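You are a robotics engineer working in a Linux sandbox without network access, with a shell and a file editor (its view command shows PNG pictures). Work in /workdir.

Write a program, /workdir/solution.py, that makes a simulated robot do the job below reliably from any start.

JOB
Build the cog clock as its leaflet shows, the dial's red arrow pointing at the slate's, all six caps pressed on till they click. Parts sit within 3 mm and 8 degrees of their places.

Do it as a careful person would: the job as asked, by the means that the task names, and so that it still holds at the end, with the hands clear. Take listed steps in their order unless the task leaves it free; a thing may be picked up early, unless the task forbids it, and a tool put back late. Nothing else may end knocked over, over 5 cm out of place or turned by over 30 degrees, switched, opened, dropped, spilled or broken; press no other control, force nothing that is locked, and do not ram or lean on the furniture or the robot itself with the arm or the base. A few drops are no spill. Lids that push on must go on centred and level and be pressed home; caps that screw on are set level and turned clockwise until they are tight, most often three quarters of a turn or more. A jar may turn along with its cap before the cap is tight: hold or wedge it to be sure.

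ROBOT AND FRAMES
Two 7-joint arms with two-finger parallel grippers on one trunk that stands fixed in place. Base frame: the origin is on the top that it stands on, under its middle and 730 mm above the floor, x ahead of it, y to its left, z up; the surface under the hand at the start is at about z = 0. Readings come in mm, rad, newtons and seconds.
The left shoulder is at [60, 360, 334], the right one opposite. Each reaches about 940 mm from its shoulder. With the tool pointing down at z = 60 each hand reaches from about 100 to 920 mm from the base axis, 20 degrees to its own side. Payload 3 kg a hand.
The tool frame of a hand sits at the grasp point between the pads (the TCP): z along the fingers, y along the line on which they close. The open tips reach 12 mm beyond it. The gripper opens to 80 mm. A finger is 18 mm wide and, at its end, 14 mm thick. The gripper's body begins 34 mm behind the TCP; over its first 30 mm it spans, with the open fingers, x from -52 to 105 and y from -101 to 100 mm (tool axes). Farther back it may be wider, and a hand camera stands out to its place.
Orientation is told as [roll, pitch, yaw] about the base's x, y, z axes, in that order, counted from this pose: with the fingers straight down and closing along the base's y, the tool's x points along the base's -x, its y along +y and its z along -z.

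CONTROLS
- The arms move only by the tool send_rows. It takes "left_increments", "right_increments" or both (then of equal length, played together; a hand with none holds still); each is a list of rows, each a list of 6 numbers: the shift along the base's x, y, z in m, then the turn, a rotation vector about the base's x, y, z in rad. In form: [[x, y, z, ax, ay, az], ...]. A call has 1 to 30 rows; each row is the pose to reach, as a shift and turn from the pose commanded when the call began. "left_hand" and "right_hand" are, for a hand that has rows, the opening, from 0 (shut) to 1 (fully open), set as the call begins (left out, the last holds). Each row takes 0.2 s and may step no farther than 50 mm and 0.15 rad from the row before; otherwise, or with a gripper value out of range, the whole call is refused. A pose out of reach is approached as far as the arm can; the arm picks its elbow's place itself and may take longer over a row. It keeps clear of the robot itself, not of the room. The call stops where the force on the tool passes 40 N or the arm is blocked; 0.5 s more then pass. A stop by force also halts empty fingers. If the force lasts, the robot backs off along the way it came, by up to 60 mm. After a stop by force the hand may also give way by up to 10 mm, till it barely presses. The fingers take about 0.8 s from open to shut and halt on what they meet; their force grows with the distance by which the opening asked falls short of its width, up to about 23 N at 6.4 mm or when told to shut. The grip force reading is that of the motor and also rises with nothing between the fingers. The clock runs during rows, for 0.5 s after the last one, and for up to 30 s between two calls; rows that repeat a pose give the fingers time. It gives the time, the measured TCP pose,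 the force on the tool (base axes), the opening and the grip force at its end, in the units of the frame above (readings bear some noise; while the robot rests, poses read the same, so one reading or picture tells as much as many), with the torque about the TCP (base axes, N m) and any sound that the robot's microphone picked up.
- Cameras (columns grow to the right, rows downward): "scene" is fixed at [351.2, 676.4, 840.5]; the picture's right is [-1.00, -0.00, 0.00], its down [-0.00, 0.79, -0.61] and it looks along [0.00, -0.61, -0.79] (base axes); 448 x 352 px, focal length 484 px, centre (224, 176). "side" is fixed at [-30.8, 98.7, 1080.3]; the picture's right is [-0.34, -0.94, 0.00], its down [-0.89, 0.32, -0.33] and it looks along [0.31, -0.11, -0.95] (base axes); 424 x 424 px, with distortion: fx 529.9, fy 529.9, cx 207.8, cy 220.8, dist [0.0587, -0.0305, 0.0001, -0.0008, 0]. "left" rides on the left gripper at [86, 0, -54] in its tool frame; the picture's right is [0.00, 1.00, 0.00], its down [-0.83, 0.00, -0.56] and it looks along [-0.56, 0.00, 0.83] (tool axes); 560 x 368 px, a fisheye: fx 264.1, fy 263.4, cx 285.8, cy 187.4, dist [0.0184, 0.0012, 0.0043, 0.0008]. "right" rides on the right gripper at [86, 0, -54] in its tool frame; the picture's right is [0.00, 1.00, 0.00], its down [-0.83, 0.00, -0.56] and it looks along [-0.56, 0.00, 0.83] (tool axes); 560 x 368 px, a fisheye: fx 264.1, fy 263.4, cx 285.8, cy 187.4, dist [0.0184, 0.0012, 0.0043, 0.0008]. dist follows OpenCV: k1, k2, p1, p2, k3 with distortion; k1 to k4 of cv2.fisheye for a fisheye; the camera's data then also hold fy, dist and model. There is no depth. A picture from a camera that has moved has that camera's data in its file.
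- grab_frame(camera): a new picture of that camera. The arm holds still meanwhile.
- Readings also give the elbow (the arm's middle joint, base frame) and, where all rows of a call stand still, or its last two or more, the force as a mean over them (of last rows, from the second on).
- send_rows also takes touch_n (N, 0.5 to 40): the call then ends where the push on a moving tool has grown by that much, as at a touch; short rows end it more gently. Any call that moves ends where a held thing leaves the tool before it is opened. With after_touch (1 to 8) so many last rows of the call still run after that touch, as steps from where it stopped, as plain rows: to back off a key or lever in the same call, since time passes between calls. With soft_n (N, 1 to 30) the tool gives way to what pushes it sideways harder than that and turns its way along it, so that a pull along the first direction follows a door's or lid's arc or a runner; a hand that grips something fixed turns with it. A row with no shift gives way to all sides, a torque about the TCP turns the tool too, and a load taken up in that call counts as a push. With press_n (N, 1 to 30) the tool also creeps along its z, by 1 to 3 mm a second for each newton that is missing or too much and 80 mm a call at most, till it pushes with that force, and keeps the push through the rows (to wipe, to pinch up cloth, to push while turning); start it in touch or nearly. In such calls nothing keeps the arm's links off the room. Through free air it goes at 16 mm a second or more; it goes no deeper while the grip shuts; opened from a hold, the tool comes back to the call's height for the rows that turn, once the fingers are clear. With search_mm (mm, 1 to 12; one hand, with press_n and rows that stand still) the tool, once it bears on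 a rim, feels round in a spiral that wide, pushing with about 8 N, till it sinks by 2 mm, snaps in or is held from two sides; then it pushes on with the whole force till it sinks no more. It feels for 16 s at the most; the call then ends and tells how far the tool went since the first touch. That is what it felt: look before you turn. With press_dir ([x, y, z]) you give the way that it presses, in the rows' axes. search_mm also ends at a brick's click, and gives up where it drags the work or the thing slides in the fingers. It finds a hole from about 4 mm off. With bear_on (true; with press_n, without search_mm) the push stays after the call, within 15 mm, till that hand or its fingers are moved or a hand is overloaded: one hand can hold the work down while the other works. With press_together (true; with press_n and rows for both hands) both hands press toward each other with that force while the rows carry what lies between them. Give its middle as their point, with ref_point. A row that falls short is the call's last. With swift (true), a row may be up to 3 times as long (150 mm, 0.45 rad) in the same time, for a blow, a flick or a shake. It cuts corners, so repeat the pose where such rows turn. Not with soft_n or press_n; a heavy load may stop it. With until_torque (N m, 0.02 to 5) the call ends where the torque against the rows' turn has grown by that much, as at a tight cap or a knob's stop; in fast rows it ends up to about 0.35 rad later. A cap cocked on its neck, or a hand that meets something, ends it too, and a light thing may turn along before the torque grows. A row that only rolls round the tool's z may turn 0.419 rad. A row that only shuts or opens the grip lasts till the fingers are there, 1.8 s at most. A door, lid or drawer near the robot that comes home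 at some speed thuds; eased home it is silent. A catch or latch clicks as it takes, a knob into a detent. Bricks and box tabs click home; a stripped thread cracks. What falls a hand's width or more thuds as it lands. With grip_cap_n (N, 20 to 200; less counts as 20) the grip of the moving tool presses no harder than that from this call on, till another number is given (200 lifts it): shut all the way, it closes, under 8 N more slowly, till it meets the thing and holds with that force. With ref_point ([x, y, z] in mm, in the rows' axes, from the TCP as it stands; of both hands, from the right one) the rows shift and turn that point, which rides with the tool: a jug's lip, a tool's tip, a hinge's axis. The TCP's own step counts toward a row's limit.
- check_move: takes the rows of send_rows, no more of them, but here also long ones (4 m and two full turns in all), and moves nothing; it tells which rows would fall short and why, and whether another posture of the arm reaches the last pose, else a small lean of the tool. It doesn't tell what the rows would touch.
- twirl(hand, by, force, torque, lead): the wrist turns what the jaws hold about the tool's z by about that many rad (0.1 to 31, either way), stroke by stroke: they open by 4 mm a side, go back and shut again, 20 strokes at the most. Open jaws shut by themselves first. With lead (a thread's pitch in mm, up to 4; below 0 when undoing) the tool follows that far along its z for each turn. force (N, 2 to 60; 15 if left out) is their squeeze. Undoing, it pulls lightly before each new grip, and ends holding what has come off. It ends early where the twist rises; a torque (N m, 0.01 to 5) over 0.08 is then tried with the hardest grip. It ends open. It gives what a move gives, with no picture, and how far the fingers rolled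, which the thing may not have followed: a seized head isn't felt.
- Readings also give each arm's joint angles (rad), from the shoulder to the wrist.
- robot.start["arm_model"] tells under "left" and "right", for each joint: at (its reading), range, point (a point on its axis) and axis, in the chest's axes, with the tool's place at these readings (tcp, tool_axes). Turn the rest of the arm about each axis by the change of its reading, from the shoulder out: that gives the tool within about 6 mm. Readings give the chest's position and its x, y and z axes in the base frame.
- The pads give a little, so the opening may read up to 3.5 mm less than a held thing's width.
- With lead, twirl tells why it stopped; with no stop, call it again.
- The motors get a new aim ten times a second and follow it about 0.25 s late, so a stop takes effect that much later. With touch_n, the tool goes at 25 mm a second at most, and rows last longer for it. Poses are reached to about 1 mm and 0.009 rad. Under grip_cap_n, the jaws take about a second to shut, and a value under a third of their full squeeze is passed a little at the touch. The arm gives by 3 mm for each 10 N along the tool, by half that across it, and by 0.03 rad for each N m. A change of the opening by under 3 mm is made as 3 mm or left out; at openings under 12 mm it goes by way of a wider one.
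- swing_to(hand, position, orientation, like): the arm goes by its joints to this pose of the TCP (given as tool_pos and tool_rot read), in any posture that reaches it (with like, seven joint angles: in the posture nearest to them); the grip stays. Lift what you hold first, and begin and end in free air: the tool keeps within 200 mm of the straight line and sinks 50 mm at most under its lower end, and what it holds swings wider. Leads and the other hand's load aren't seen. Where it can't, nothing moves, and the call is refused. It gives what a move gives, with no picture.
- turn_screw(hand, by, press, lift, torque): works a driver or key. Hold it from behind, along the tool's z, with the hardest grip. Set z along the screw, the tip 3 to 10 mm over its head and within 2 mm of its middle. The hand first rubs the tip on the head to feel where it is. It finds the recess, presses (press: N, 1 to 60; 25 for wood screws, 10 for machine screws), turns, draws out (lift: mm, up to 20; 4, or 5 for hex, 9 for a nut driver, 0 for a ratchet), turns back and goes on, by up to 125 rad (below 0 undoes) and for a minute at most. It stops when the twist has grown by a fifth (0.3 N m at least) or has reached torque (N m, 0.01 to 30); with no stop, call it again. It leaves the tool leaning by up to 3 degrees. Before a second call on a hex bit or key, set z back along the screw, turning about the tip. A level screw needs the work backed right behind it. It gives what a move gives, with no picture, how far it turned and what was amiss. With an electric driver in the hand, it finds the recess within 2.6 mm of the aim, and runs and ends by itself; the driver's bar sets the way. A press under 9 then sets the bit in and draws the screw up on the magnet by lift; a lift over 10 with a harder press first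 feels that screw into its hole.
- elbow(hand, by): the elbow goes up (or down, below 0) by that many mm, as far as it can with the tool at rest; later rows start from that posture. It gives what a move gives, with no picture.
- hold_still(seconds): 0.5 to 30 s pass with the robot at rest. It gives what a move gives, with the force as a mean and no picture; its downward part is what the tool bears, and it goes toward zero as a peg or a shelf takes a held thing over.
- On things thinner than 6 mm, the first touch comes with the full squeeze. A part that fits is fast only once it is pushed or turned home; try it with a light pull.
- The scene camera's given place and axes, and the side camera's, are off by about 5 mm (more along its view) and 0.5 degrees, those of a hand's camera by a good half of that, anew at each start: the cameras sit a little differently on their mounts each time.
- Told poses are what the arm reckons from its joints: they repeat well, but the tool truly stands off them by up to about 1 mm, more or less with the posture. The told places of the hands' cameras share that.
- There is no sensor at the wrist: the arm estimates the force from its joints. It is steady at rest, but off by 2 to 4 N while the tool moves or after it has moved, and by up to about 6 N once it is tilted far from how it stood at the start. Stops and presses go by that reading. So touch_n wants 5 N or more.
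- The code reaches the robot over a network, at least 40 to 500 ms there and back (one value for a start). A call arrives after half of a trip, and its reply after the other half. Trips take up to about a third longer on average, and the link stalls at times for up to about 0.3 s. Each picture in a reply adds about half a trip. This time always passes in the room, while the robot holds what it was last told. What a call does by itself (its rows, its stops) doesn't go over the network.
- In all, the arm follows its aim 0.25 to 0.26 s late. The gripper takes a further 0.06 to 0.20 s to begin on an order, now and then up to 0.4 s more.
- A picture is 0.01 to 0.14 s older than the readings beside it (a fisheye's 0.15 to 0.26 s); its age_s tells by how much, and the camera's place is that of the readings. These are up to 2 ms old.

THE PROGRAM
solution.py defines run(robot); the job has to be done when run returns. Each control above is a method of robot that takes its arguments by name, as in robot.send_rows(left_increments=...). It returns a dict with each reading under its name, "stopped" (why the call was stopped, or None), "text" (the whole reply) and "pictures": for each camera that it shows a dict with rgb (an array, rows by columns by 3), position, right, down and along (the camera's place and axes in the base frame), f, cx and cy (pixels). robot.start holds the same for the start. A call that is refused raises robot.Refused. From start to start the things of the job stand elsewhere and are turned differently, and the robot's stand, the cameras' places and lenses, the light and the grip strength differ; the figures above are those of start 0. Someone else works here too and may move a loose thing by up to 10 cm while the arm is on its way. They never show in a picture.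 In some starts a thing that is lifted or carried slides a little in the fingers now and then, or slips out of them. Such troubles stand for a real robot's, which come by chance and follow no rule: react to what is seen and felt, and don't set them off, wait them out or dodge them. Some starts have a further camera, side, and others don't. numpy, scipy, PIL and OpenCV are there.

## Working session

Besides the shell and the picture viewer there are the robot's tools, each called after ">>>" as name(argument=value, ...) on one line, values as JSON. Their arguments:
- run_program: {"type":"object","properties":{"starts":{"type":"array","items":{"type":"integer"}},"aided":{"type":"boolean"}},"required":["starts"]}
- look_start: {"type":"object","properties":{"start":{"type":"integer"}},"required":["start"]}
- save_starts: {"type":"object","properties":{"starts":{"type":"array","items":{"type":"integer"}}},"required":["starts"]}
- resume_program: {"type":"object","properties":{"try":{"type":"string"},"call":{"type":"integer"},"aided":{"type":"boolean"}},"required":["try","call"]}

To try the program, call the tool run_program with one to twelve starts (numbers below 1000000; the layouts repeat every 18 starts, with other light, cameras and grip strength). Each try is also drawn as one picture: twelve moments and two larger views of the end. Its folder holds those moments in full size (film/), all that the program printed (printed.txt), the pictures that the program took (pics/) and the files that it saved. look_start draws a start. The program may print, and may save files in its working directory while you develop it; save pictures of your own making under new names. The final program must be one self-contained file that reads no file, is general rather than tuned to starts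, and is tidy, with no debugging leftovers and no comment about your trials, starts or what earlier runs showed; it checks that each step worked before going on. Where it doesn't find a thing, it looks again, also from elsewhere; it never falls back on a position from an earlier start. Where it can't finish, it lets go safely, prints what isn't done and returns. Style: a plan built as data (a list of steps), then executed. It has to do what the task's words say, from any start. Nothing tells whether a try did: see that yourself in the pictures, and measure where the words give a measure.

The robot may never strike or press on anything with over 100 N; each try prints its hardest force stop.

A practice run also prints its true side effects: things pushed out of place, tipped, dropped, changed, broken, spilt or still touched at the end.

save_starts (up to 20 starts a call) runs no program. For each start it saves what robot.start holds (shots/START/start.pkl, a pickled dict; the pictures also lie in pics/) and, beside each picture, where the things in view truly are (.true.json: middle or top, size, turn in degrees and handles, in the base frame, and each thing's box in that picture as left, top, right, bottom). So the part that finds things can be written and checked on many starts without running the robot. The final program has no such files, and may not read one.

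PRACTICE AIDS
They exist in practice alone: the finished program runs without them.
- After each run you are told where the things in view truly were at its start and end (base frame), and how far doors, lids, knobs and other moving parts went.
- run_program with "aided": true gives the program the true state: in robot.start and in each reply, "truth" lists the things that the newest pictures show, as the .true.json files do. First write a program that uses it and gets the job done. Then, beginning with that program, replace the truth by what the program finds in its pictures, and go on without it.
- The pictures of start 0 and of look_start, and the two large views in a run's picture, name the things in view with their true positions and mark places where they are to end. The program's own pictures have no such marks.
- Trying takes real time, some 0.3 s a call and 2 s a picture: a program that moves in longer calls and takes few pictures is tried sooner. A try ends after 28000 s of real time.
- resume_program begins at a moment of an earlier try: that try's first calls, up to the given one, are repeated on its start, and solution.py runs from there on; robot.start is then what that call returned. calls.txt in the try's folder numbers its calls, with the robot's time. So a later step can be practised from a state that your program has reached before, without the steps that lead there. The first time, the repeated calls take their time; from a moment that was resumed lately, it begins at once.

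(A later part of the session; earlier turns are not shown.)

>>> run_program(starts=[1614,1615,1616,1617,1618,1619,1620,1621,1622,1623,1624,1625])

```text
start 1614: the program ran to its end; ended at 2231 s after 1476 calls; force stops 1, the hardest at 40 N; side effects: none; picture: runs/077_start1614/film.png
truly, at the start (base frame, mm): slate plaque middle [365.0, -100.0, 52.0], turned -90.0 degrees; big brass wheel middle [530.0, 214.0, 16.0], turned -177.0 degrees; copper wheel middle [397.0, 77.0, 18.0], turned -25.0 degrees; short spacer middle [310.0, 48.0, 17.0], turned 55.0 degrees; big steel wheel middle [551.0, -424.0, 12.0], turned -35.0 degrees; teal wheel middle [483.0, -282.0, 18.0], turned -28.0 degrees; short spacer middle [255.0, 260.0, 17.0], turned -174.0 degrees; small brass wheel middle [374.0, 153.0, 18.0], turned 94.0 degrees; middle spacer middle [263.0, 196.0, 22.0], turned -103.0 degrees; tall spacer middle [303.0, 153.0, 27.0], turned -158.0 degrees; clock dial middle [322.0, -368.0, 18.0], turned -162.0 degrees; hour hand middle [213.0, -65.0, 17.0], turned 23.0 degrees; minute hand middle [242.0, -121.0, 17.0], turned -40.0 degrees; pearl cap middle [106.0, 35.0, 6.0], turned 135.0 degrees; pearl cap middle [202.0, -191.0, 18.0], turned -88.0 degrees; pearl cap middle [251.0, 107.0, 18.0], turned 84.0 degrees
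truly, at the end (base frame, mm): slate plaque middle [369.0, -100.0, 52.0], turned -90.0 degrees; big brass wheel middle [399.0, -35.0, 30.0], turned -148.0 degrees; copper wheel middle [344.0, -23.0, 40.0], turned -88.0 degrees; short spacer middle [344.0, -24.0, 29.0], turned 59.0 degrees; big steel wheel middle [336.0, -162.0, 30.0], turned 126.0 degrees; teal wheel middle [387.0, -177.0, 40.0], turned -91.0 degrees; short spacer middle [387.0, -177.0, 29.0], turned 158.0 degrees; small brass wheel middle [422.0, -149.0, 50.0], turned 153.0 degrees; middle spacer middle [421.0, -149.0, 34.0], turned -113.0 degrees; tall spacer middle [369.0, -100.0, 39.0], turned -163.0 degrees; clock dial middle [369.0, -100.0, 60.0], turned -90.0 degrees; hour hand middle [375.0, -91.0, 71.0], turned -32.0 degrees; minute hand middle [378.0, -114.0, 80.0], turned -149.0 degrees; pearl cap middle [398.0, -35.0, 42.0], turned 137.0 degrees; pearl cap middle [387.0, -178.0, 52.0], turned -75.0 degrees; pearl cap middle [335.0, -162.0, 42.0], turned 100.0 degrees
small brass wheel: the small brass wheel slipped out of the fingers
small brass wheel: the small brass wheel slipped out of the fingers
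small brass wheel: the small brass wheel slipped out of the fingers
hour hand: the hour hand has jammed or tipped on its pin
minute hand: the minute hand has jammed or tipped on its pin
The clock is built.

start 1615: the program ran to its end; ended at 2129 s after 1052 calls; force stops 0; side effects: none; picture: runs/077_start1615/film.png
truly, at the start (base frame, mm): slate plaque middle [371.0, -111.0, 52.0], turned -159.0 degrees; big brass wheel middle [510.0, 204.0, 18.0], turned 94.0 degrees; copper wheel middle [365.0, 195.0, 18.0], turned -172.0 degrees; short spacer middle [200.0, 214.0, 17.0], turned 169.0 degrees; big steel wheel middle [442.0, -364.0, 18.0], turned 86.0 degrees; teal wheel middle [409.0, -279.0, 18.0], turned 177.0 degrees; short spacer middle [99.0, 61.0, 5.0], turned 6.0 degrees; small brass wheel middle [423.0, 59.0, 18.0], turned -57.0 degrees; middle spacer middle [163.0, 96.0, 10.0], turned -59.0 degrees; tall spacer middle [257.0, 304.0, 8.0], turned -4.0 degrees; clock dial middle [335.0, -392.0, 18.0], turned -90.0 degrees; hour hand middle [146.0, -427.0, 5.0], turned 83.0 degrees; minute hand middle [263.0, -500.0, 5.0], turned 146.0 degrees; pearl cap middle [181.0, 34.0, 6.0], turned 72.0 degrees; pearl cap middle [156.0, -177.0, 6.0], turned -134.0 degrees; pearl cap middle [239.0, 175.0, 18.0], turned 159.0 degrees
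truly, at the end (base frame, mm): slate plaque middle [371.0, -110.0, 52.0], turned -159.0 degrees; big brass wheel middle [442.0, -115.0, 30.0], turned 141.0 degrees; copper wheel middle [454.0, 63.0, 24.0], turned 152.0 degrees; short spacer middle [304.0, -154.0, 29.0], turned -79.0 degrees; big steel wheel middle [301.0, -100.0, 30.0], turned 128.0 degrees; teal wheel middle [304.0, -154.0, 40.0], turned -159.0 degrees; short spacer middle [433.0, -60.0, 29.0], turned 60.0 degrees; small brass wheel middle [423.0, 59.0, 18.0], turned -57.0 degrees; middle spacer middle [343.0, -176.0, 34.0], turned -83.0 degrees; tall spacer middle [371.0, -110.0, 39.0], turned 40.0 degrees; clock dial middle [335.0, -392.0, 18.0], turned -90.0 degrees; hour hand middle [146.0, -427.0, 5.0], turned 83.0 degrees; minute hand middle [263.0, -500.0, 5.0], turned 146.0 degrees; pearl cap middle [181.0, 34.0, 6.0], turned 72.0 degrees; pearl cap middle [156.0, -177.0, 6.0], turned -134.0 degrees; pearl cap middle [239.0, 175.0, 18.0], turned 159.0 degrees
copper wheel: the copper wheel slipped out of the fingers
Stopping: no copper wheel is to be found.
Not done: the copper wheel on the left pin.
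Not done: the small brass wheel on the upper right pin.
Not done: the cap on the lower right pin.
Not done: the cap on the upper left pin.
Not done: the cap on the left pin.
Not done: the cap on the right pin.
Not done: the cap on the upper right pin.
Not done: the dial on the centre pin.
Not done: the hour hand on the centre pin.
Not done: the minute hand on the centre pin.
Not done: the cap on the centre pin.

start 1616: the program ran to its end; ended at 1617 s after 1209 calls; force stops 0; side effects: none; picture: runs/077_start1616/film.png
truly, at the start (base frame, mm): slate plaque middle [365.0, -50.0, 52.0], turned -90.0 degrees; big brass wheel middle [329.0, 142.0, 18.0], turned 49.0 degrees; copper wheel middle [475.0, 158.0, 18.0], turned 64.0 degrees; short spacer middle [251.0, 189.0, 17.0], turned -179.0 degrees; big steel wheel middle [489.0, -385.0, 18.0], turned 74.0 degrees; teal wheel middle [433.0, -224.0, 18.0], turned 37.0 degrees; short spacer middle [177.0, 210.0, 8.0], turned -88.0 degrees; small brass wheel middle [499.0, -15.0, 18.0], turned 72.0 degrees; middle spacer middle [282.0, 330.0, 10.0], turned -108.0 degrees; tall spacer middle [164.0, 300.0, 8.0], turned 88.0 degrees; clock dial middle [335.0, -342.0, 18.0], turned -90.0 degrees; hour hand middle [187.0, -69.0, 16.0], turned -89.0 degrees; minute hand middle [326.0, -467.0, 5.0], turned 172.0 degrees; pearl cap middle [226.0, 61.0, 18.0], turned 10.0 degrees; pearl cap middle [204.0, -168.0, 18.0], turned 23.0 degrees; pearl cap middle [227.0, 132.0, 18.0], turned -58.0 degrees
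truly, at the end (base frame, mm): slate plaque middle [367.0, -49.0, 52.0], turned -90.0 degrees; big brass wheel middle [397.0, 16.0, 30.0], turned 90.0 degrees; copper wheel middle [342.0, 28.0, 40.0], turned 54.0 degrees; short spacer middle [384.0, -126.0, 29.0], turned 155.0 degrees; big steel wheel middle [334.0, -111.0, 30.0], turned 54.0 degrees; teal wheel middle [384.0, -126.0, 40.0], turned 2.0 degrees; short spacer middle [343.0, 28.0, 29.0], turned -96.0 degrees; small brass wheel middle [419.0, -98.0, 50.0], turned 31.0 degrees; middle spacer middle [419.0, -98.0, 34.0], turned -112.0 degrees; tall spacer middle [367.0, -49.0, 39.0], turned -30.0 degrees; clock dial middle [367.0, -48.0, 60.0], turned -89.0 degrees; hour hand middle [373.0, -39.0, 71.0], turned -32.0 degrees; minute hand middle [376.0, -63.0, 80.0], turned -150.0 degrees; pearl cap middle [397.0, 16.0, 42.0], turned -19.0 degrees; pearl cap middle [333.0, -111.0, 42.0], turned 37.0 degrees; pearl cap middle [343.0, 27.0, 52.0], turned -70.0 degrees
copper wheel: the copper wheel slipped out of the fingers
The clock is built.

start 1617: the program ran to its end; ended at 1326 s after 1038 calls; force stops 0; side effects: none; picture: runs/077_start1617/film.png
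truly, at the start (base frame, mm): slate plaque middle [375.0, 34.0, 52.0], turned -172.0 degrees; big brass wheel middle [450.0, 310.0, 18.0], turned -90.0 degrees; copper wheel middle [485.0, 209.0, 18.0], turned -29.0 degrees; short spacer middle [206.0, 217.0, 17.0], turned 42.0 degrees; big steel wheel middle [476.0, -333.0, 18.0], turned -107.0 degrees; teal wheel middle [442.0, -197.0, 18.0], turned 170.0 degrees; short spacer middle [283.0, 384.0, 8.0], turned -179.0 degrees; small brass wheel middle [363.0, 234.0, 18.0], turned 143.0 degrees; middle spacer middle [244.0, 303.0, 22.0], turned -13.0 degrees; tall spacer middle [287.0, 229.0, 27.0], turned 86.0 degrees; clock dial middle [335.0, -292.0, 18.0], turned -90.0 degrees; hour hand middle [195.0, -309.0, 17.0], turned 113.0 degrees; minute hand middle [98.0, -118.0, 5.0], turned 149.0 degrees; pearl cap middle [200.0, 152.0, 18.0], turned 175.0 degrees; pearl cap middle [197.0, -175.0, 18.0], turned -68.0 degrees; pearl cap middle [254.0, 245.0, 18.0], turned 73.0 degrees
truly, at the end (base frame, mm): slate plaque middle [377.0, 33.0, 52.0], turned -172.0 degrees; big brass wheel middle [445.0, 12.0, 30.0], turned -53.0 degrees; copper wheel middle [450.0, 67.0, 40.0], turned -29.0 degrees; short spacer middle [450.0, 67.0, 29.0], turned 142.0 degrees; big steel wheel middle [312.0, 59.0, 30.0], turned -172.0 degrees; teal wheel middle [302.0, 6.0, 40.0], turned -173.0 degrees; short spacer middle [302.0, 6.0, 29.0], turned 43.0 degrees; small brass wheel middle [335.0, -25.0, 50.0], turned -172.0 degrees; middle spacer middle [334.0, -25.0, 34.0], turned -66.0 degrees; tall spacer middle [378.0, 33.0, 39.0], turned 91.0 degrees; clock dial middle [378.0, 33.0, 60.0], turned -173.0 degrees; hour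 hand middle [387.0, 28.0, 71.0], turned -115.0 degrees; minute hand middle [364.0, 23.0, 80.0], turned 128.0 degrees; pearl cap middle [302.0, 6.0, 52.0], turned 170.0 degrees; pearl cap middle [377.0, 33.0, 91.0], turned -66.0 degrees; pearl cap middle [445.0, 12.0, 42.0], turned 76.0 degrees
hour hand: the hour hand can't be brought to its pin as it is held
The clock is built.

start 1618: the program ran to its end; ended at 1951 s after 1260 calls; force stops 0; side effects: none; picture: runs/077_start1618/film.png
truly, at the start (base frame, mm): slate plaque middle [365.0, 0.0, 52.0], turned -90.0 degrees; big brass wheel middle [525.0, 315.0, 17.0], turned 86.0 degrees; copper wheel middle [397.0, 298.0, 18.0], turned -34.0 degrees; short spacer middle [306.0, 165.0, 17.0], turned -23.0 degrees; big steel wheel middle [475.0, -289.0, 18.0], turned -5.0 degrees; teal wheel middle [437.0, -179.0, 18.0], turned 147.0 degrees; short spacer middle [152.0, 198.0, 5.0], turned -173.0 degrees; small brass wheel middle [333.0, 223.0, 18.0], turned -90.0 degrees; middle spacer middle [141.0, 233.0, 10.0], turned 43.0 degrees; tall spacer middle [176.0, 337.0, 15.0], turned 57.0 degrees; clock dial middle [328.0, -332.0, 18.0], turned 129.0 degrees; hour hand middle [118.0, -21.0, 5.0], turned 128.0 degrees; minute hand middle [99.0, -118.0, 5.0], turned 168.0 degrees; pearl cap middle [203.0, 186.0, 18.0], turned -170.0 degrees; pearl cap middle [173.0, -138.0, 6.0], turned 169.0 degrees; pearl cap middle [237.0, 220.0, 18.0], turned -90.0 degrees
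truly, at the end (base frame, mm): slate plaque middle [364.0, -3.0, 52.0], turned -90.0 degrees; big brass wheel middle [395.0, 61.0, 30.0], turned 29.0 degrees; copper wheel middle [340.0, 73.0, 40.0], turned -91.0 degrees; short spacer middle [341.0, 73.0, 29.0], turned -17.0 degrees; big steel wheel middle [330.0, -65.0, 30.0], turned -90.0 degrees; teal wheel middle [381.0, -81.0, 40.0], turned -91.0 degrees; short spacer middle [381.0, -82.0, 29.0], turned 170.0 degrees; small brass wheel middle [416.0, -53.0, 50.0], turned -90.0 degrees; middle spacer middle [416.0, -53.0, 34.0], turned 47.0 degrees; tall spacer middle [364.0, -3.0, 39.0], turned 70.0 degrees; clock dial middle [364.0, -3.0, 60.0], turned -94.0 degrees; hour hand middle [370.0, 6.0, 71.0], turned -34.0 degrees; minute hand middle [372.0, -18.0, 79.0], turned -150.0 degrees; pearl cap middle [381.0, -81.0, 52.0], turned -156.0 degrees; pearl cap middle [330.0, -65.0, 42.0], turned -123.0 degrees; pearl cap middle [341.0, 73.0, 52.0], turned -92.0 degrees
short spacer: the short spacer has jammed or tipped on its pin
teal wheel: the teal wheel slipped out of the fingers
minute hand: the minute hand does not sit right
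The clock is built.

start 1619: the program ran to its end; ended at 1829 s after 1236 calls; force stops 0; side effects: none; picture: runs/077_start1619/film.png
truly, at the start (base frame, mm): slate plaque middle [315.0, -50.0, 52.0], turned -90.0 degrees; big brass wheel middle [421.0, 239.0, 18.0], turned 24.0 degrees; copper wheel middle [446.0, 145.0, 18.0], turned -97.0 degrees; short spacer middle [178.0, 112.0, 17.0], turned 108.0 degrees; big steel wheel middle [403.0, -393.0, 18.0], turned -11.0 degrees; teal wheel middle [427.0, -215.0, 18.0], turned 65.0 degrees; short spacer middle [148.0, 243.0, 17.0], turned 157.0 degrees; small brass wheel middle [309.0, 158.0, 18.0], turned 157.0 degrees; middle spacer middle [248.0, 120.0, 22.0], turned -56.0 degrees; tall spacer middle [96.0, 257.0, 15.0], turned -123.0 degrees; clock dial middle [285.0, -342.0, 18.0], turned -90.0 degrees; hour hand middle [173.0, -379.0, 17.0], turned 37.0 degrees; minute hand middle [153.0, -52.0, 17.0], turned 122.0 degrees; pearl cap middle [96.0, 77.0, 6.0], turned 122.0 degrees; pearl cap middle [120.0, -222.0, 6.0], turned -175.0 degrees; pearl cap middle [149.0, 190.0, 18.0], turned -31.0 degrees
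truly, at the end (base frame, mm): slate plaque middle [315.0, -53.0, 52.0], turned -90.0 degrees; big brass wheel middle [345.0, 11.0, 30.0], turned -28.0 degrees; copper wheel middle [291.0, 23.0, 40.0], turned -162.0 degrees; short spacer middle [332.0, -131.0, 29.0], turned 80.0 degrees; big steel wheel middle [281.0, -115.0, 30.0], turned -90.0 degrees; teal wheel middle [332.0, -131.0, 40.0], turned 180.0 degrees; short spacer middle [291.0, 23.0, 29.0], turned 108.0 degrees; small brass wheel middle [367.0, -103.0, 50.0], turned 151.0 degrees; middle spacer middle [367.0, -103.0, 34.0], turned -55.0 degrees; tall spacer middle [315.0, -52.0, 39.0], turned -134.0 degrees; clock dial middle [315.0, -53.0, 60.0], turned -90.0 degrees; hour hand middle [321.0, -44.0, 71.0], turned -34.0 degrees; minute hand middle [324.0, -67.0, 80.0], turned -150.0 degrees; pearl cap middle [291.0, 23.0, 52.0], turned 126.0 degrees; pearl cap middle [367.0, -103.0, 62.0], turned -169.0 degrees; pearl cap middle [281.0, -115.0, 42.0], turned -97.0 degrees
short spacer: the short spacer slipped out of the fingers
short spacer: the short spacer has jammed or tipped on its pin
The clock is built.

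start 1620: the program ran to its end; ended at 1407 s after 1072 calls; force stops 0; side effects: none; picture: runs/077_start1620/film.png
truly, at the start (base frame, mm): slate plaque middle [361.0, 34.0, 52.0], turned -4.0 degrees; big brass wheel middle [384.0, 304.0, 18.0], turned 28.0 degrees; copper wheel middle [486.0, 318.0, 18.0], turned 174.0 degrees; short spacer middle [205.0, 263.0, 17.0], turned -36.0 degrees; big steel wheel middle [543.0, -336.0, 13.0], turned -148.0 degrees; teal wheel middle [423.0, -290.0, 18.0], turned 10.0 degrees; short spacer middle [212.0, 296.0, 17.0], turned 179.0 degrees; small brass wheel middle [505.0, 210.0, 18.0], turned -4.0 degrees; middle spacer middle [271.0, 327.0, 22.0], turned -117.0 degrees; tall spacer middle [155.0, 176.0, 15.0], turned -78.0 degrees; clock dial middle [335.0, -292.0, 18.0], turned -90.0 degrees; hour hand middle [284.0, -117.0, 17.0], turned -49.0 degrees; minute hand middle [185.0, -56.0, 5.0], turned 90.0 degrees; pearl cap middle [195.0, 126.0, 18.0], turned -55.0 degrees; pearl cap middle [197.0, -199.0, 18.0], turned -54.0 degrees; pearl cap middle [217.0, 198.0, 18.0], turned 56.0 degrees
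truly, at the end (base frame, mm): slate plaque middle [363.0, 34.0, 52.0], turned -4.0 degrees; big brass wheel middle [301.0, 69.0, 30.0], turned 116.0 degrees; copper wheel middle [286.0, 15.0, 40.0], turned 139.0 degrees; short spacer middle [442.0, 46.0, 29.0], turned -40.0 degrees; big steel wheel middle [423.0, -4.0, 30.0], turned 140.0 degrees; teal wheel middle [442.0, 46.0, 40.0], turned -6.0 degrees; short spacer middle [285.0, 15.0, 29.0], turned -67.0 degrees; small brass wheel middle [417.0, 83.0, 50.0], turned -124.0 degrees; middle spacer middle [416.0, 83.0, 34.0], turned -112.0 degrees; tall spacer middle [363.0, 34.0, 39.0], turned -82.0 degrees; clock dial middle [363.0, 34.0, 60.0], turned -3.0 degrees; hour hand middle [355.0, 41.0, 71.0], turned 53.0 degrees; minute hand middle [378.0, 42.0, 79.0], turned -64.0 degrees; pearl cap middle [416.0, 83.0, 62.0], turned -59.0 degrees; pearl cap middle [363.0, 34.0, 91.0], turned -61.0 degrees; pearl cap middle [423.0, -4.0, 42.0], turned 50.0 degrees
short spacer: the short spacer has jammed or tipped on its pin
The clock is built.

start 1621: the program ran to its end; ended at 1361 s after 1102 calls; force stops 0; side effects: none; picture: runs/077_start1621/film.png
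truly, at the start (base frame, mm): slate plaque middle [365.0, 0.0, 52.0], turned -90.0 degrees; big brass wheel middle [472.0, 306.0, 18.0], turned 164.0 degrees; copper wheel middle [460.0, 200.0, 18.0], turned -90.0 degrees; short spacer middle [135.0, 211.0, 5.0], turned -165.0 degrees; big steel wheel middle [489.0, -315.0, 18.0], turned -92.0 degrees; teal wheel middle [476.0, -168.0, 18.0], turned 128.0 degrees; short spacer middle [218.0, 118.0, 17.0], turned 50.0 degrees; small brass wheel middle [330.0, 203.0, 18.0], turned -180.0 degrees; middle spacer middle [227.0, 327.0, 22.0], turned -142.0 degrees; tall spacer middle [154.0, 118.0, 15.0], turned 146.0 degrees; clock dial middle [335.0, -292.0, 18.0], turned -90.0 degrees; hour hand middle [147.0, -42.0, 5.0], turned -101.0 degrees; minute hand middle [140.0, 61.0, 5.0], turned -33.0 degrees; pearl cap middle [237.0, 165.0, 18.0], turned -90.0 degrees; pearl cap middle [143.0, -162.0, 6.0], turned 113.0 degrees; pearl cap middle [65.0, 158.0, 6.0], turned 98.0 degrees
truly, at the end (base frame, mm): slate plaque middle [362.0, -4.0, 52.0], turned -90.0 degrees; big brass wheel middle [392.0, 60.0, 30.0], turned 150.0 degrees; copper wheel middle [338.0, 72.0, 40.0], turned -90.0 degrees; short spacer middle [379.0, -82.0, 29.0], turned -150.0 degrees; big steel wheel middle [329.0, -67.0, 30.0], turned 126.0 degrees; teal wheel middle [379.0, -82.0, 40.0], turned 90.0 degrees; short spacer middle [338.0, 72.0, 29.0], turned -59.0 degrees; small brass wheel middle [414.0, -54.0, 50.0], turned 150.0 degrees; middle spacer middle [414.0, -54.0, 34.0], turned -138.0 degrees; tall spacer middle [363.0, -4.0, 39.0], turned 151.0 degrees; clock dial middle [362.0, -4.0, 60.0], turned -88.0 degrees; hour hand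 middle [368.0, 5.0, 71.0], turned -32.0 degrees; minute hand middle [371.0, -19.0, 80.0], turned -149.0 degrees; pearl cap middle [328.0, -66.0, 42.0], turned -87.0 degrees; pearl cap middle [392.0, 60.0, 42.0], turned 114.0 degrees; pearl cap middle [362.0, -4.0, 91.0], turned 103.0 degrees
cap: the cap does not show where it was
The clock is built.

start 1622: the program ran to its end; ended at 1508 s after 1065 calls; force stops 0; side effects: none; picture: runs/077_start1622/film.png
truly, at the start (base frame, mm): slate plaque middle [391.0, -102.0, 52.0], turned 8.0 degrees; big brass wheel middle [514.0, 198.0, 18.0], turned -81.0 degrees; copper wheel middle [342.0, 214.0, 18.0], turned 164.0 degrees; short spacer middle [191.0, 145.0, 17.0], turned 132.0 degrees; big steel wheel middle [533.0, -403.0, 15.0], turned 64.0 degrees; teal wheel middle [486.0, -297.0, 18.0], turned 24.0 degrees; short spacer middle [272.0, 113.0, 17.0], turned -87.0 degrees; small brass wheel middle [381.0, 44.0, 18.0], turned -141.0 degrees; middle spacer middle [179.0, 218.0, 12.0], turned 153.0 degrees; tall spacer middle [282.0, 197.0, 27.0], turned 52.0 degrees; clock dial middle [328.0, -430.0, 18.0], turned -70.0 degrees; hour hand middle [199.0, -207.0, 17.0], turned 150.0 degrees; minute hand middle [223.0, -440.0, 17.0], turned 73.0 degrees; pearl cap middle [119.0, 34.0, 6.0], turned -37.0 degrees; pearl cap middle [151.0, -135.0, 6.0], turned -144.0 degrees; pearl cap middle [79.0, 59.0, 6.0], turned 95.0 degrees
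truly, at the end (base frame, mm): slate plaque middle [392.0, -98.0, 52.0], turned 8.0 degrees; big brass wheel middle [324.0, -77.0, 30.0], turned -112.0 degrees; copper wheel middle [320.0, -132.0, 40.0], turned -136.0 degrees; short spacer middle [466.0, -70.0, 29.0], turned 153.0 degrees; big steel wheel middle [458.0, -123.0, 30.0], turned 8.0 degrees; teal wheel middle [466.0, -71.0, 40.0], turned 9.0 degrees; short spacer middle [320.0, -132.0, 29.0], turned 177.0 degrees; small brass wheel middle [434.0, -40.0, 50.0], turned -113.0 degrees; middle spacer middle [434.0, -40.0, 34.0], turned -154.0 degrees; tall spacer middle [392.0, -98.0, 39.0], turned 61.0 degrees; clock dial middle [392.0, -98.0, 60.0], turned 12.0 degrees; hour hand middle [382.0, -94.0, 71.0], turned 65.0 degrees; minute hand middle [405.0, -88.0, 80.0], turned -52.0 degrees; pearl cap middle [434.0, -40.0, 62.0], turned -43.0 degrees; pearl cap middle [320.0, -133.0, 52.0], turned -139.0 degrees; pearl cap middle [392.0, -98.0, 91.0], turned 86.0 degrees
The clock is built.

start 1623: the program ran to its end; ended at 1647 s after 1070 calls; force stops 0; side effects: none; picture: runs/077_start1623/film.png
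truly, at the start (base frame, mm): slate plaque middle [365.0, 0.0, 52.0], turned -90.0 degrees; big brass wheel middle [515.0, 280.0, 18.0], turned 162.0 degrees; copper wheel middle [362.0, 295.0, 18.0], turned -66.0 degrees; short spacer middle [218.0, 334.0, 17.0], turned 16.0 degrees; big steel wheel middle [511.0, -363.0, 18.0], turned -135.0 degrees; teal wheel middle [385.0, -180.0, 18.0], turned 108.0 degrees; short spacer middle [131.0, 146.0, 5.0], turned 149.0 degrees; small brass wheel middle [389.0, 175.0, 18.0], turned 67.0 degrees; middle spacer middle [305.0, 397.0, 10.0], turned 113.0 degrees; tall spacer middle [177.0, 349.0, 15.0], turned -161.0 degrees; clock dial middle [327.0, -335.0, 18.0], turned -95.0 degrees; hour hand middle [230.0, -52.0, 17.0], turned 40.0 degrees; minute hand middle [110.0, -151.0, 5.0], turned -53.0 degrees; pearl cap middle [237.0, 165.0, 18.0], turned -90.0 degrees; pearl cap middle [209.0, -200.0, 18.0], turned 5.0 degrees; pearl cap middle [253.0, 202.0, 18.0], turned 15.0 degrees
truly, at the end (base frame, mm): slate plaque middle [362.0, -2.0, 52.0], turned -90.0 degrees; big brass wheel middle [391.0, 62.0, 30.0], turned -150.0 degrees; copper wheel middle [337.0, 74.0, 40.0], turned -90.0 degrees; short spacer middle [379.0, -80.0, 29.0], turned -58.0 degrees; big steel wheel middle [328.0, -64.0, 30.0], turned -161.0 degrees; teal wheel middle [379.0, -80.0, 40.0], turned 180.0 degrees; short spacer middle [337.0, 74.0, 29.0], turned 119.0 degrees; small brass wheel middle [414.0, -51.0, 50.0], turned 31.0 degrees; middle spacer middle [415.0, -52.0, 34.0], turned 118.0 degrees; tall spacer middle [362.0, -1.0, 39.0], turned -167.0 degrees; clock dial middle [362.0, -2.0, 60.0], turned -88.0 degrees; hour hand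 middle [367.0, 7.0, 71.0], turned -33.0 degrees; minute hand middle [370.0, -16.0, 79.0], turned -150.0 degrees; pearl cap middle [392.0, 62.0, 42.0], turned -61.0 degrees; pearl cap middle [328.0, -64.0, 42.0], turned 6.0 degrees; pearl cap middle [338.0, 74.0, 52.0], turned 15.0 degrees
short spacer: the short spacer slipped out of the fingers
small brass wheel: the small brass wheel has jammed or tipped on its pin
The clock is built.

start 1624: the program ran to its end; ended at 1712 s after 1179 calls; force stops 0; side effects: none; picture: runs/077_start1624/film.png
truly, at the start (base frame, mm): slate plaque middle [424.0, -15.0, 52.0], turned -100.0 degrees; big brass wheel middle [493.0, 294.0, 18.0], turned 175.0 degrees; copper wheel middle [386.0, 161.0, 18.0], turned -175.0 degrees; short spacer middle [190.0, 311.0, 17.0], turned 49.0 degrees; big steel wheel middle [508.0, -352.0, 18.0], turned -54.0 degrees; teal wheel middle [443.0, -216.0, 18.0], turned -47.0 degrees; short spacer middle [279.0, 168.0, 17.0], turned -156.0 degrees; small brass wheel middle [387.0, 231.0, 18.0], turned -173.0 degrees; middle spacer middle [274.0, 406.0, 10.0], turned -87.0 degrees; tall spacer middle [162.0, 208.0, 15.0], turned 131.0 degrees; clock dial middle [323.0, -334.0, 18.0], turned -69.0 degrees; hour hand middle [220.0, -25.0, 17.0], turned -13.0 degrees; minute hand middle [139.0, -246.0, 5.0], turned 73.0 degrees; pearl cap middle [96.0, 170.0, 6.0], turned 20.0 degrees; pearl cap middle [207.0, -147.0, 18.0], turned 13.0 degrees; pearl cap middle [61.0, 244.0, 6.0], turned 16.0 degrees
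truly, at the end (base frame, mm): slate plaque middle [427.0, -16.0, 52.0], turned -100.0 degrees; big brass wheel middle [467.0, 42.0, 30.0], turned -160.0 degrees; copper wheel middle [416.0, 63.0, 40.0], turned 116.0 degrees; short spacer middle [430.0, -96.0, 29.0], turned 8.0 degrees; big steel wheel middle [383.0, -71.0, 30.0], turned -100.0 degrees; teal wheel middle [430.0, -96.0, 40.0], turned -100.0 degrees; short spacer middle [416.0, 63.0, 29.0], turned 28.0 degrees; small brass wheel middle [469.0, -75.0, 50.0], turned -99.0 degrees; middle spacer middle [470.0, -74.0, 34.0], turned -97.0 degrees; tall spacer middle [426.0, -16.0, 39.0], turned 134.0 degrees; clock dial middle [427.0, -16.0, 60.0], turned -100.0 degrees; hour hand middle [434.0, -8.0, 71.0], turned -41.0 degrees; minute hand middle [433.0, -32.0, 80.0], turned -160.0 degrees; pearl cap middle [430.0, -96.0, 52.0], turned 23.0 degrees; pearl cap middle [383.0, -71.0, 42.0], turned -102.0 degrees; pearl cap middle [427.0, -16.0, 91.0], turned 41.0 degrees
big steel wheel: the big steel wheel slipped out of the fingers
The clock is built.

start 1625: the program ran to its end; ended at 1449 s after 1171 calls; force stops 0; side effects: none; picture: runs/077_start1625/film.png
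truly, at the start (base frame, mm): slate plaque middle [344.0, -32.0, 52.0], turned 19.0 degrees; big brass wheel middle [426.0, 274.0, 18.0], turned 164.0 degrees; copper wheel middle [454.0, 159.0, 18.0], turned -91.0 degrees; short spacer middle [260.0, 113.0, 17.0], turned 157.0 degrees; big steel wheel middle [510.0, -339.0, 17.0], turned 80.0 degrees; teal wheel middle [343.0, -238.0, 18.0], turned 146.0 degrees; short spacer middle [281.0, 306.0, 17.0], turned -166.0 degrees; small brass wheel middle [377.0, 181.0, 18.0], turned 141.0 degrees; middle spacer middle [241.0, 342.0, 10.0], turned -160.0 degrees; tall spacer middle [149.0, 239.0, 15.0], turned 11.0 degrees; clock dial middle [293.0, -366.0, 18.0], turned -169.0 degrees; hour hand middle [138.0, -25.0, 5.0], turned -89.0 degrees; minute hand middle [137.0, 34.0, 5.0], turned 117.0 degrees; pearl cap middle [249.0, 149.0, 18.0], turned 130.0 degrees; pearl cap middle [181.0, -181.0, 18.0], turned -90.0 degrees; pearl cap middle [216.0, 196.0, 18.0], turned 137.0 degrees
truly, at the end (base frame, mm): slate plaque middle [343.0, -32.0, 52.0], turned 19.0 degrees; big brass wheel middle [273.0, -25.0, 30.0], turned -161.0 degrees; copper wheel middle [454.0, 160.0, 18.0], turned -91.0 degrees; short spacer middle [279.0, -80.0, 29.0], turned 85.0 degrees; big steel wheel middle [413.0, -44.0, 30.0], turned 163.0 degrees; teal wheel middle [343.0, -238.0, 18.0], turned 146.0 degrees; short spacer middle [406.0, 4.0, 32.0], turned -61.0 degrees; small brass wheel middle [377.0, 181.0, 18.0], turned 141.0 degrees; middle spacer middle [374.0, 33.0, 34.0], turned -164.0 degrees; tall spacer middle [343.0, -32.0, 39.0], turned 31.0 degrees; clock dial middle [293.0, -366.0, 18.0], turned -169.0 degrees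; hour hand middle [138.0, -25.0, 5.0], turned -89.0 degrees; minute hand middle [137.0, 34.0, 5.0], turned 117.0 degrees; pearl cap middle [249.0, 149.0, 18.0], turned 130.0 degrees; pearl cap middle [181.0, -181.0, 18.0], turned -90.0 degrees; pearl cap middle [216.0, 196.0, 18.0], turned 137.0 degrees
big steel wheel: the big steel wheel has jammed or tipped on its pin
short spacer: the short spacer is not on its pin
Stopping: no short spacer is to be found.
Not done: the short spacer on the right pin.
Not done: the teal wheel on the right pin.
Not done: the copper wheel on the left pin.
Not done: the small brass wheel on the upper right pin.
Not done: the cap on the lower right pin.
Not done: the cap on the upper left pin.
Not done: the cap on the left pin.
Not done: the cap on the right pin.
Not done: the cap on the upper right pin.
Not done: the dial on the centre pin.
Not done: the hour hand on the centre pin.
Not done: the minute hand on the centre pin.
Not done: the cap on the centre pin.
```

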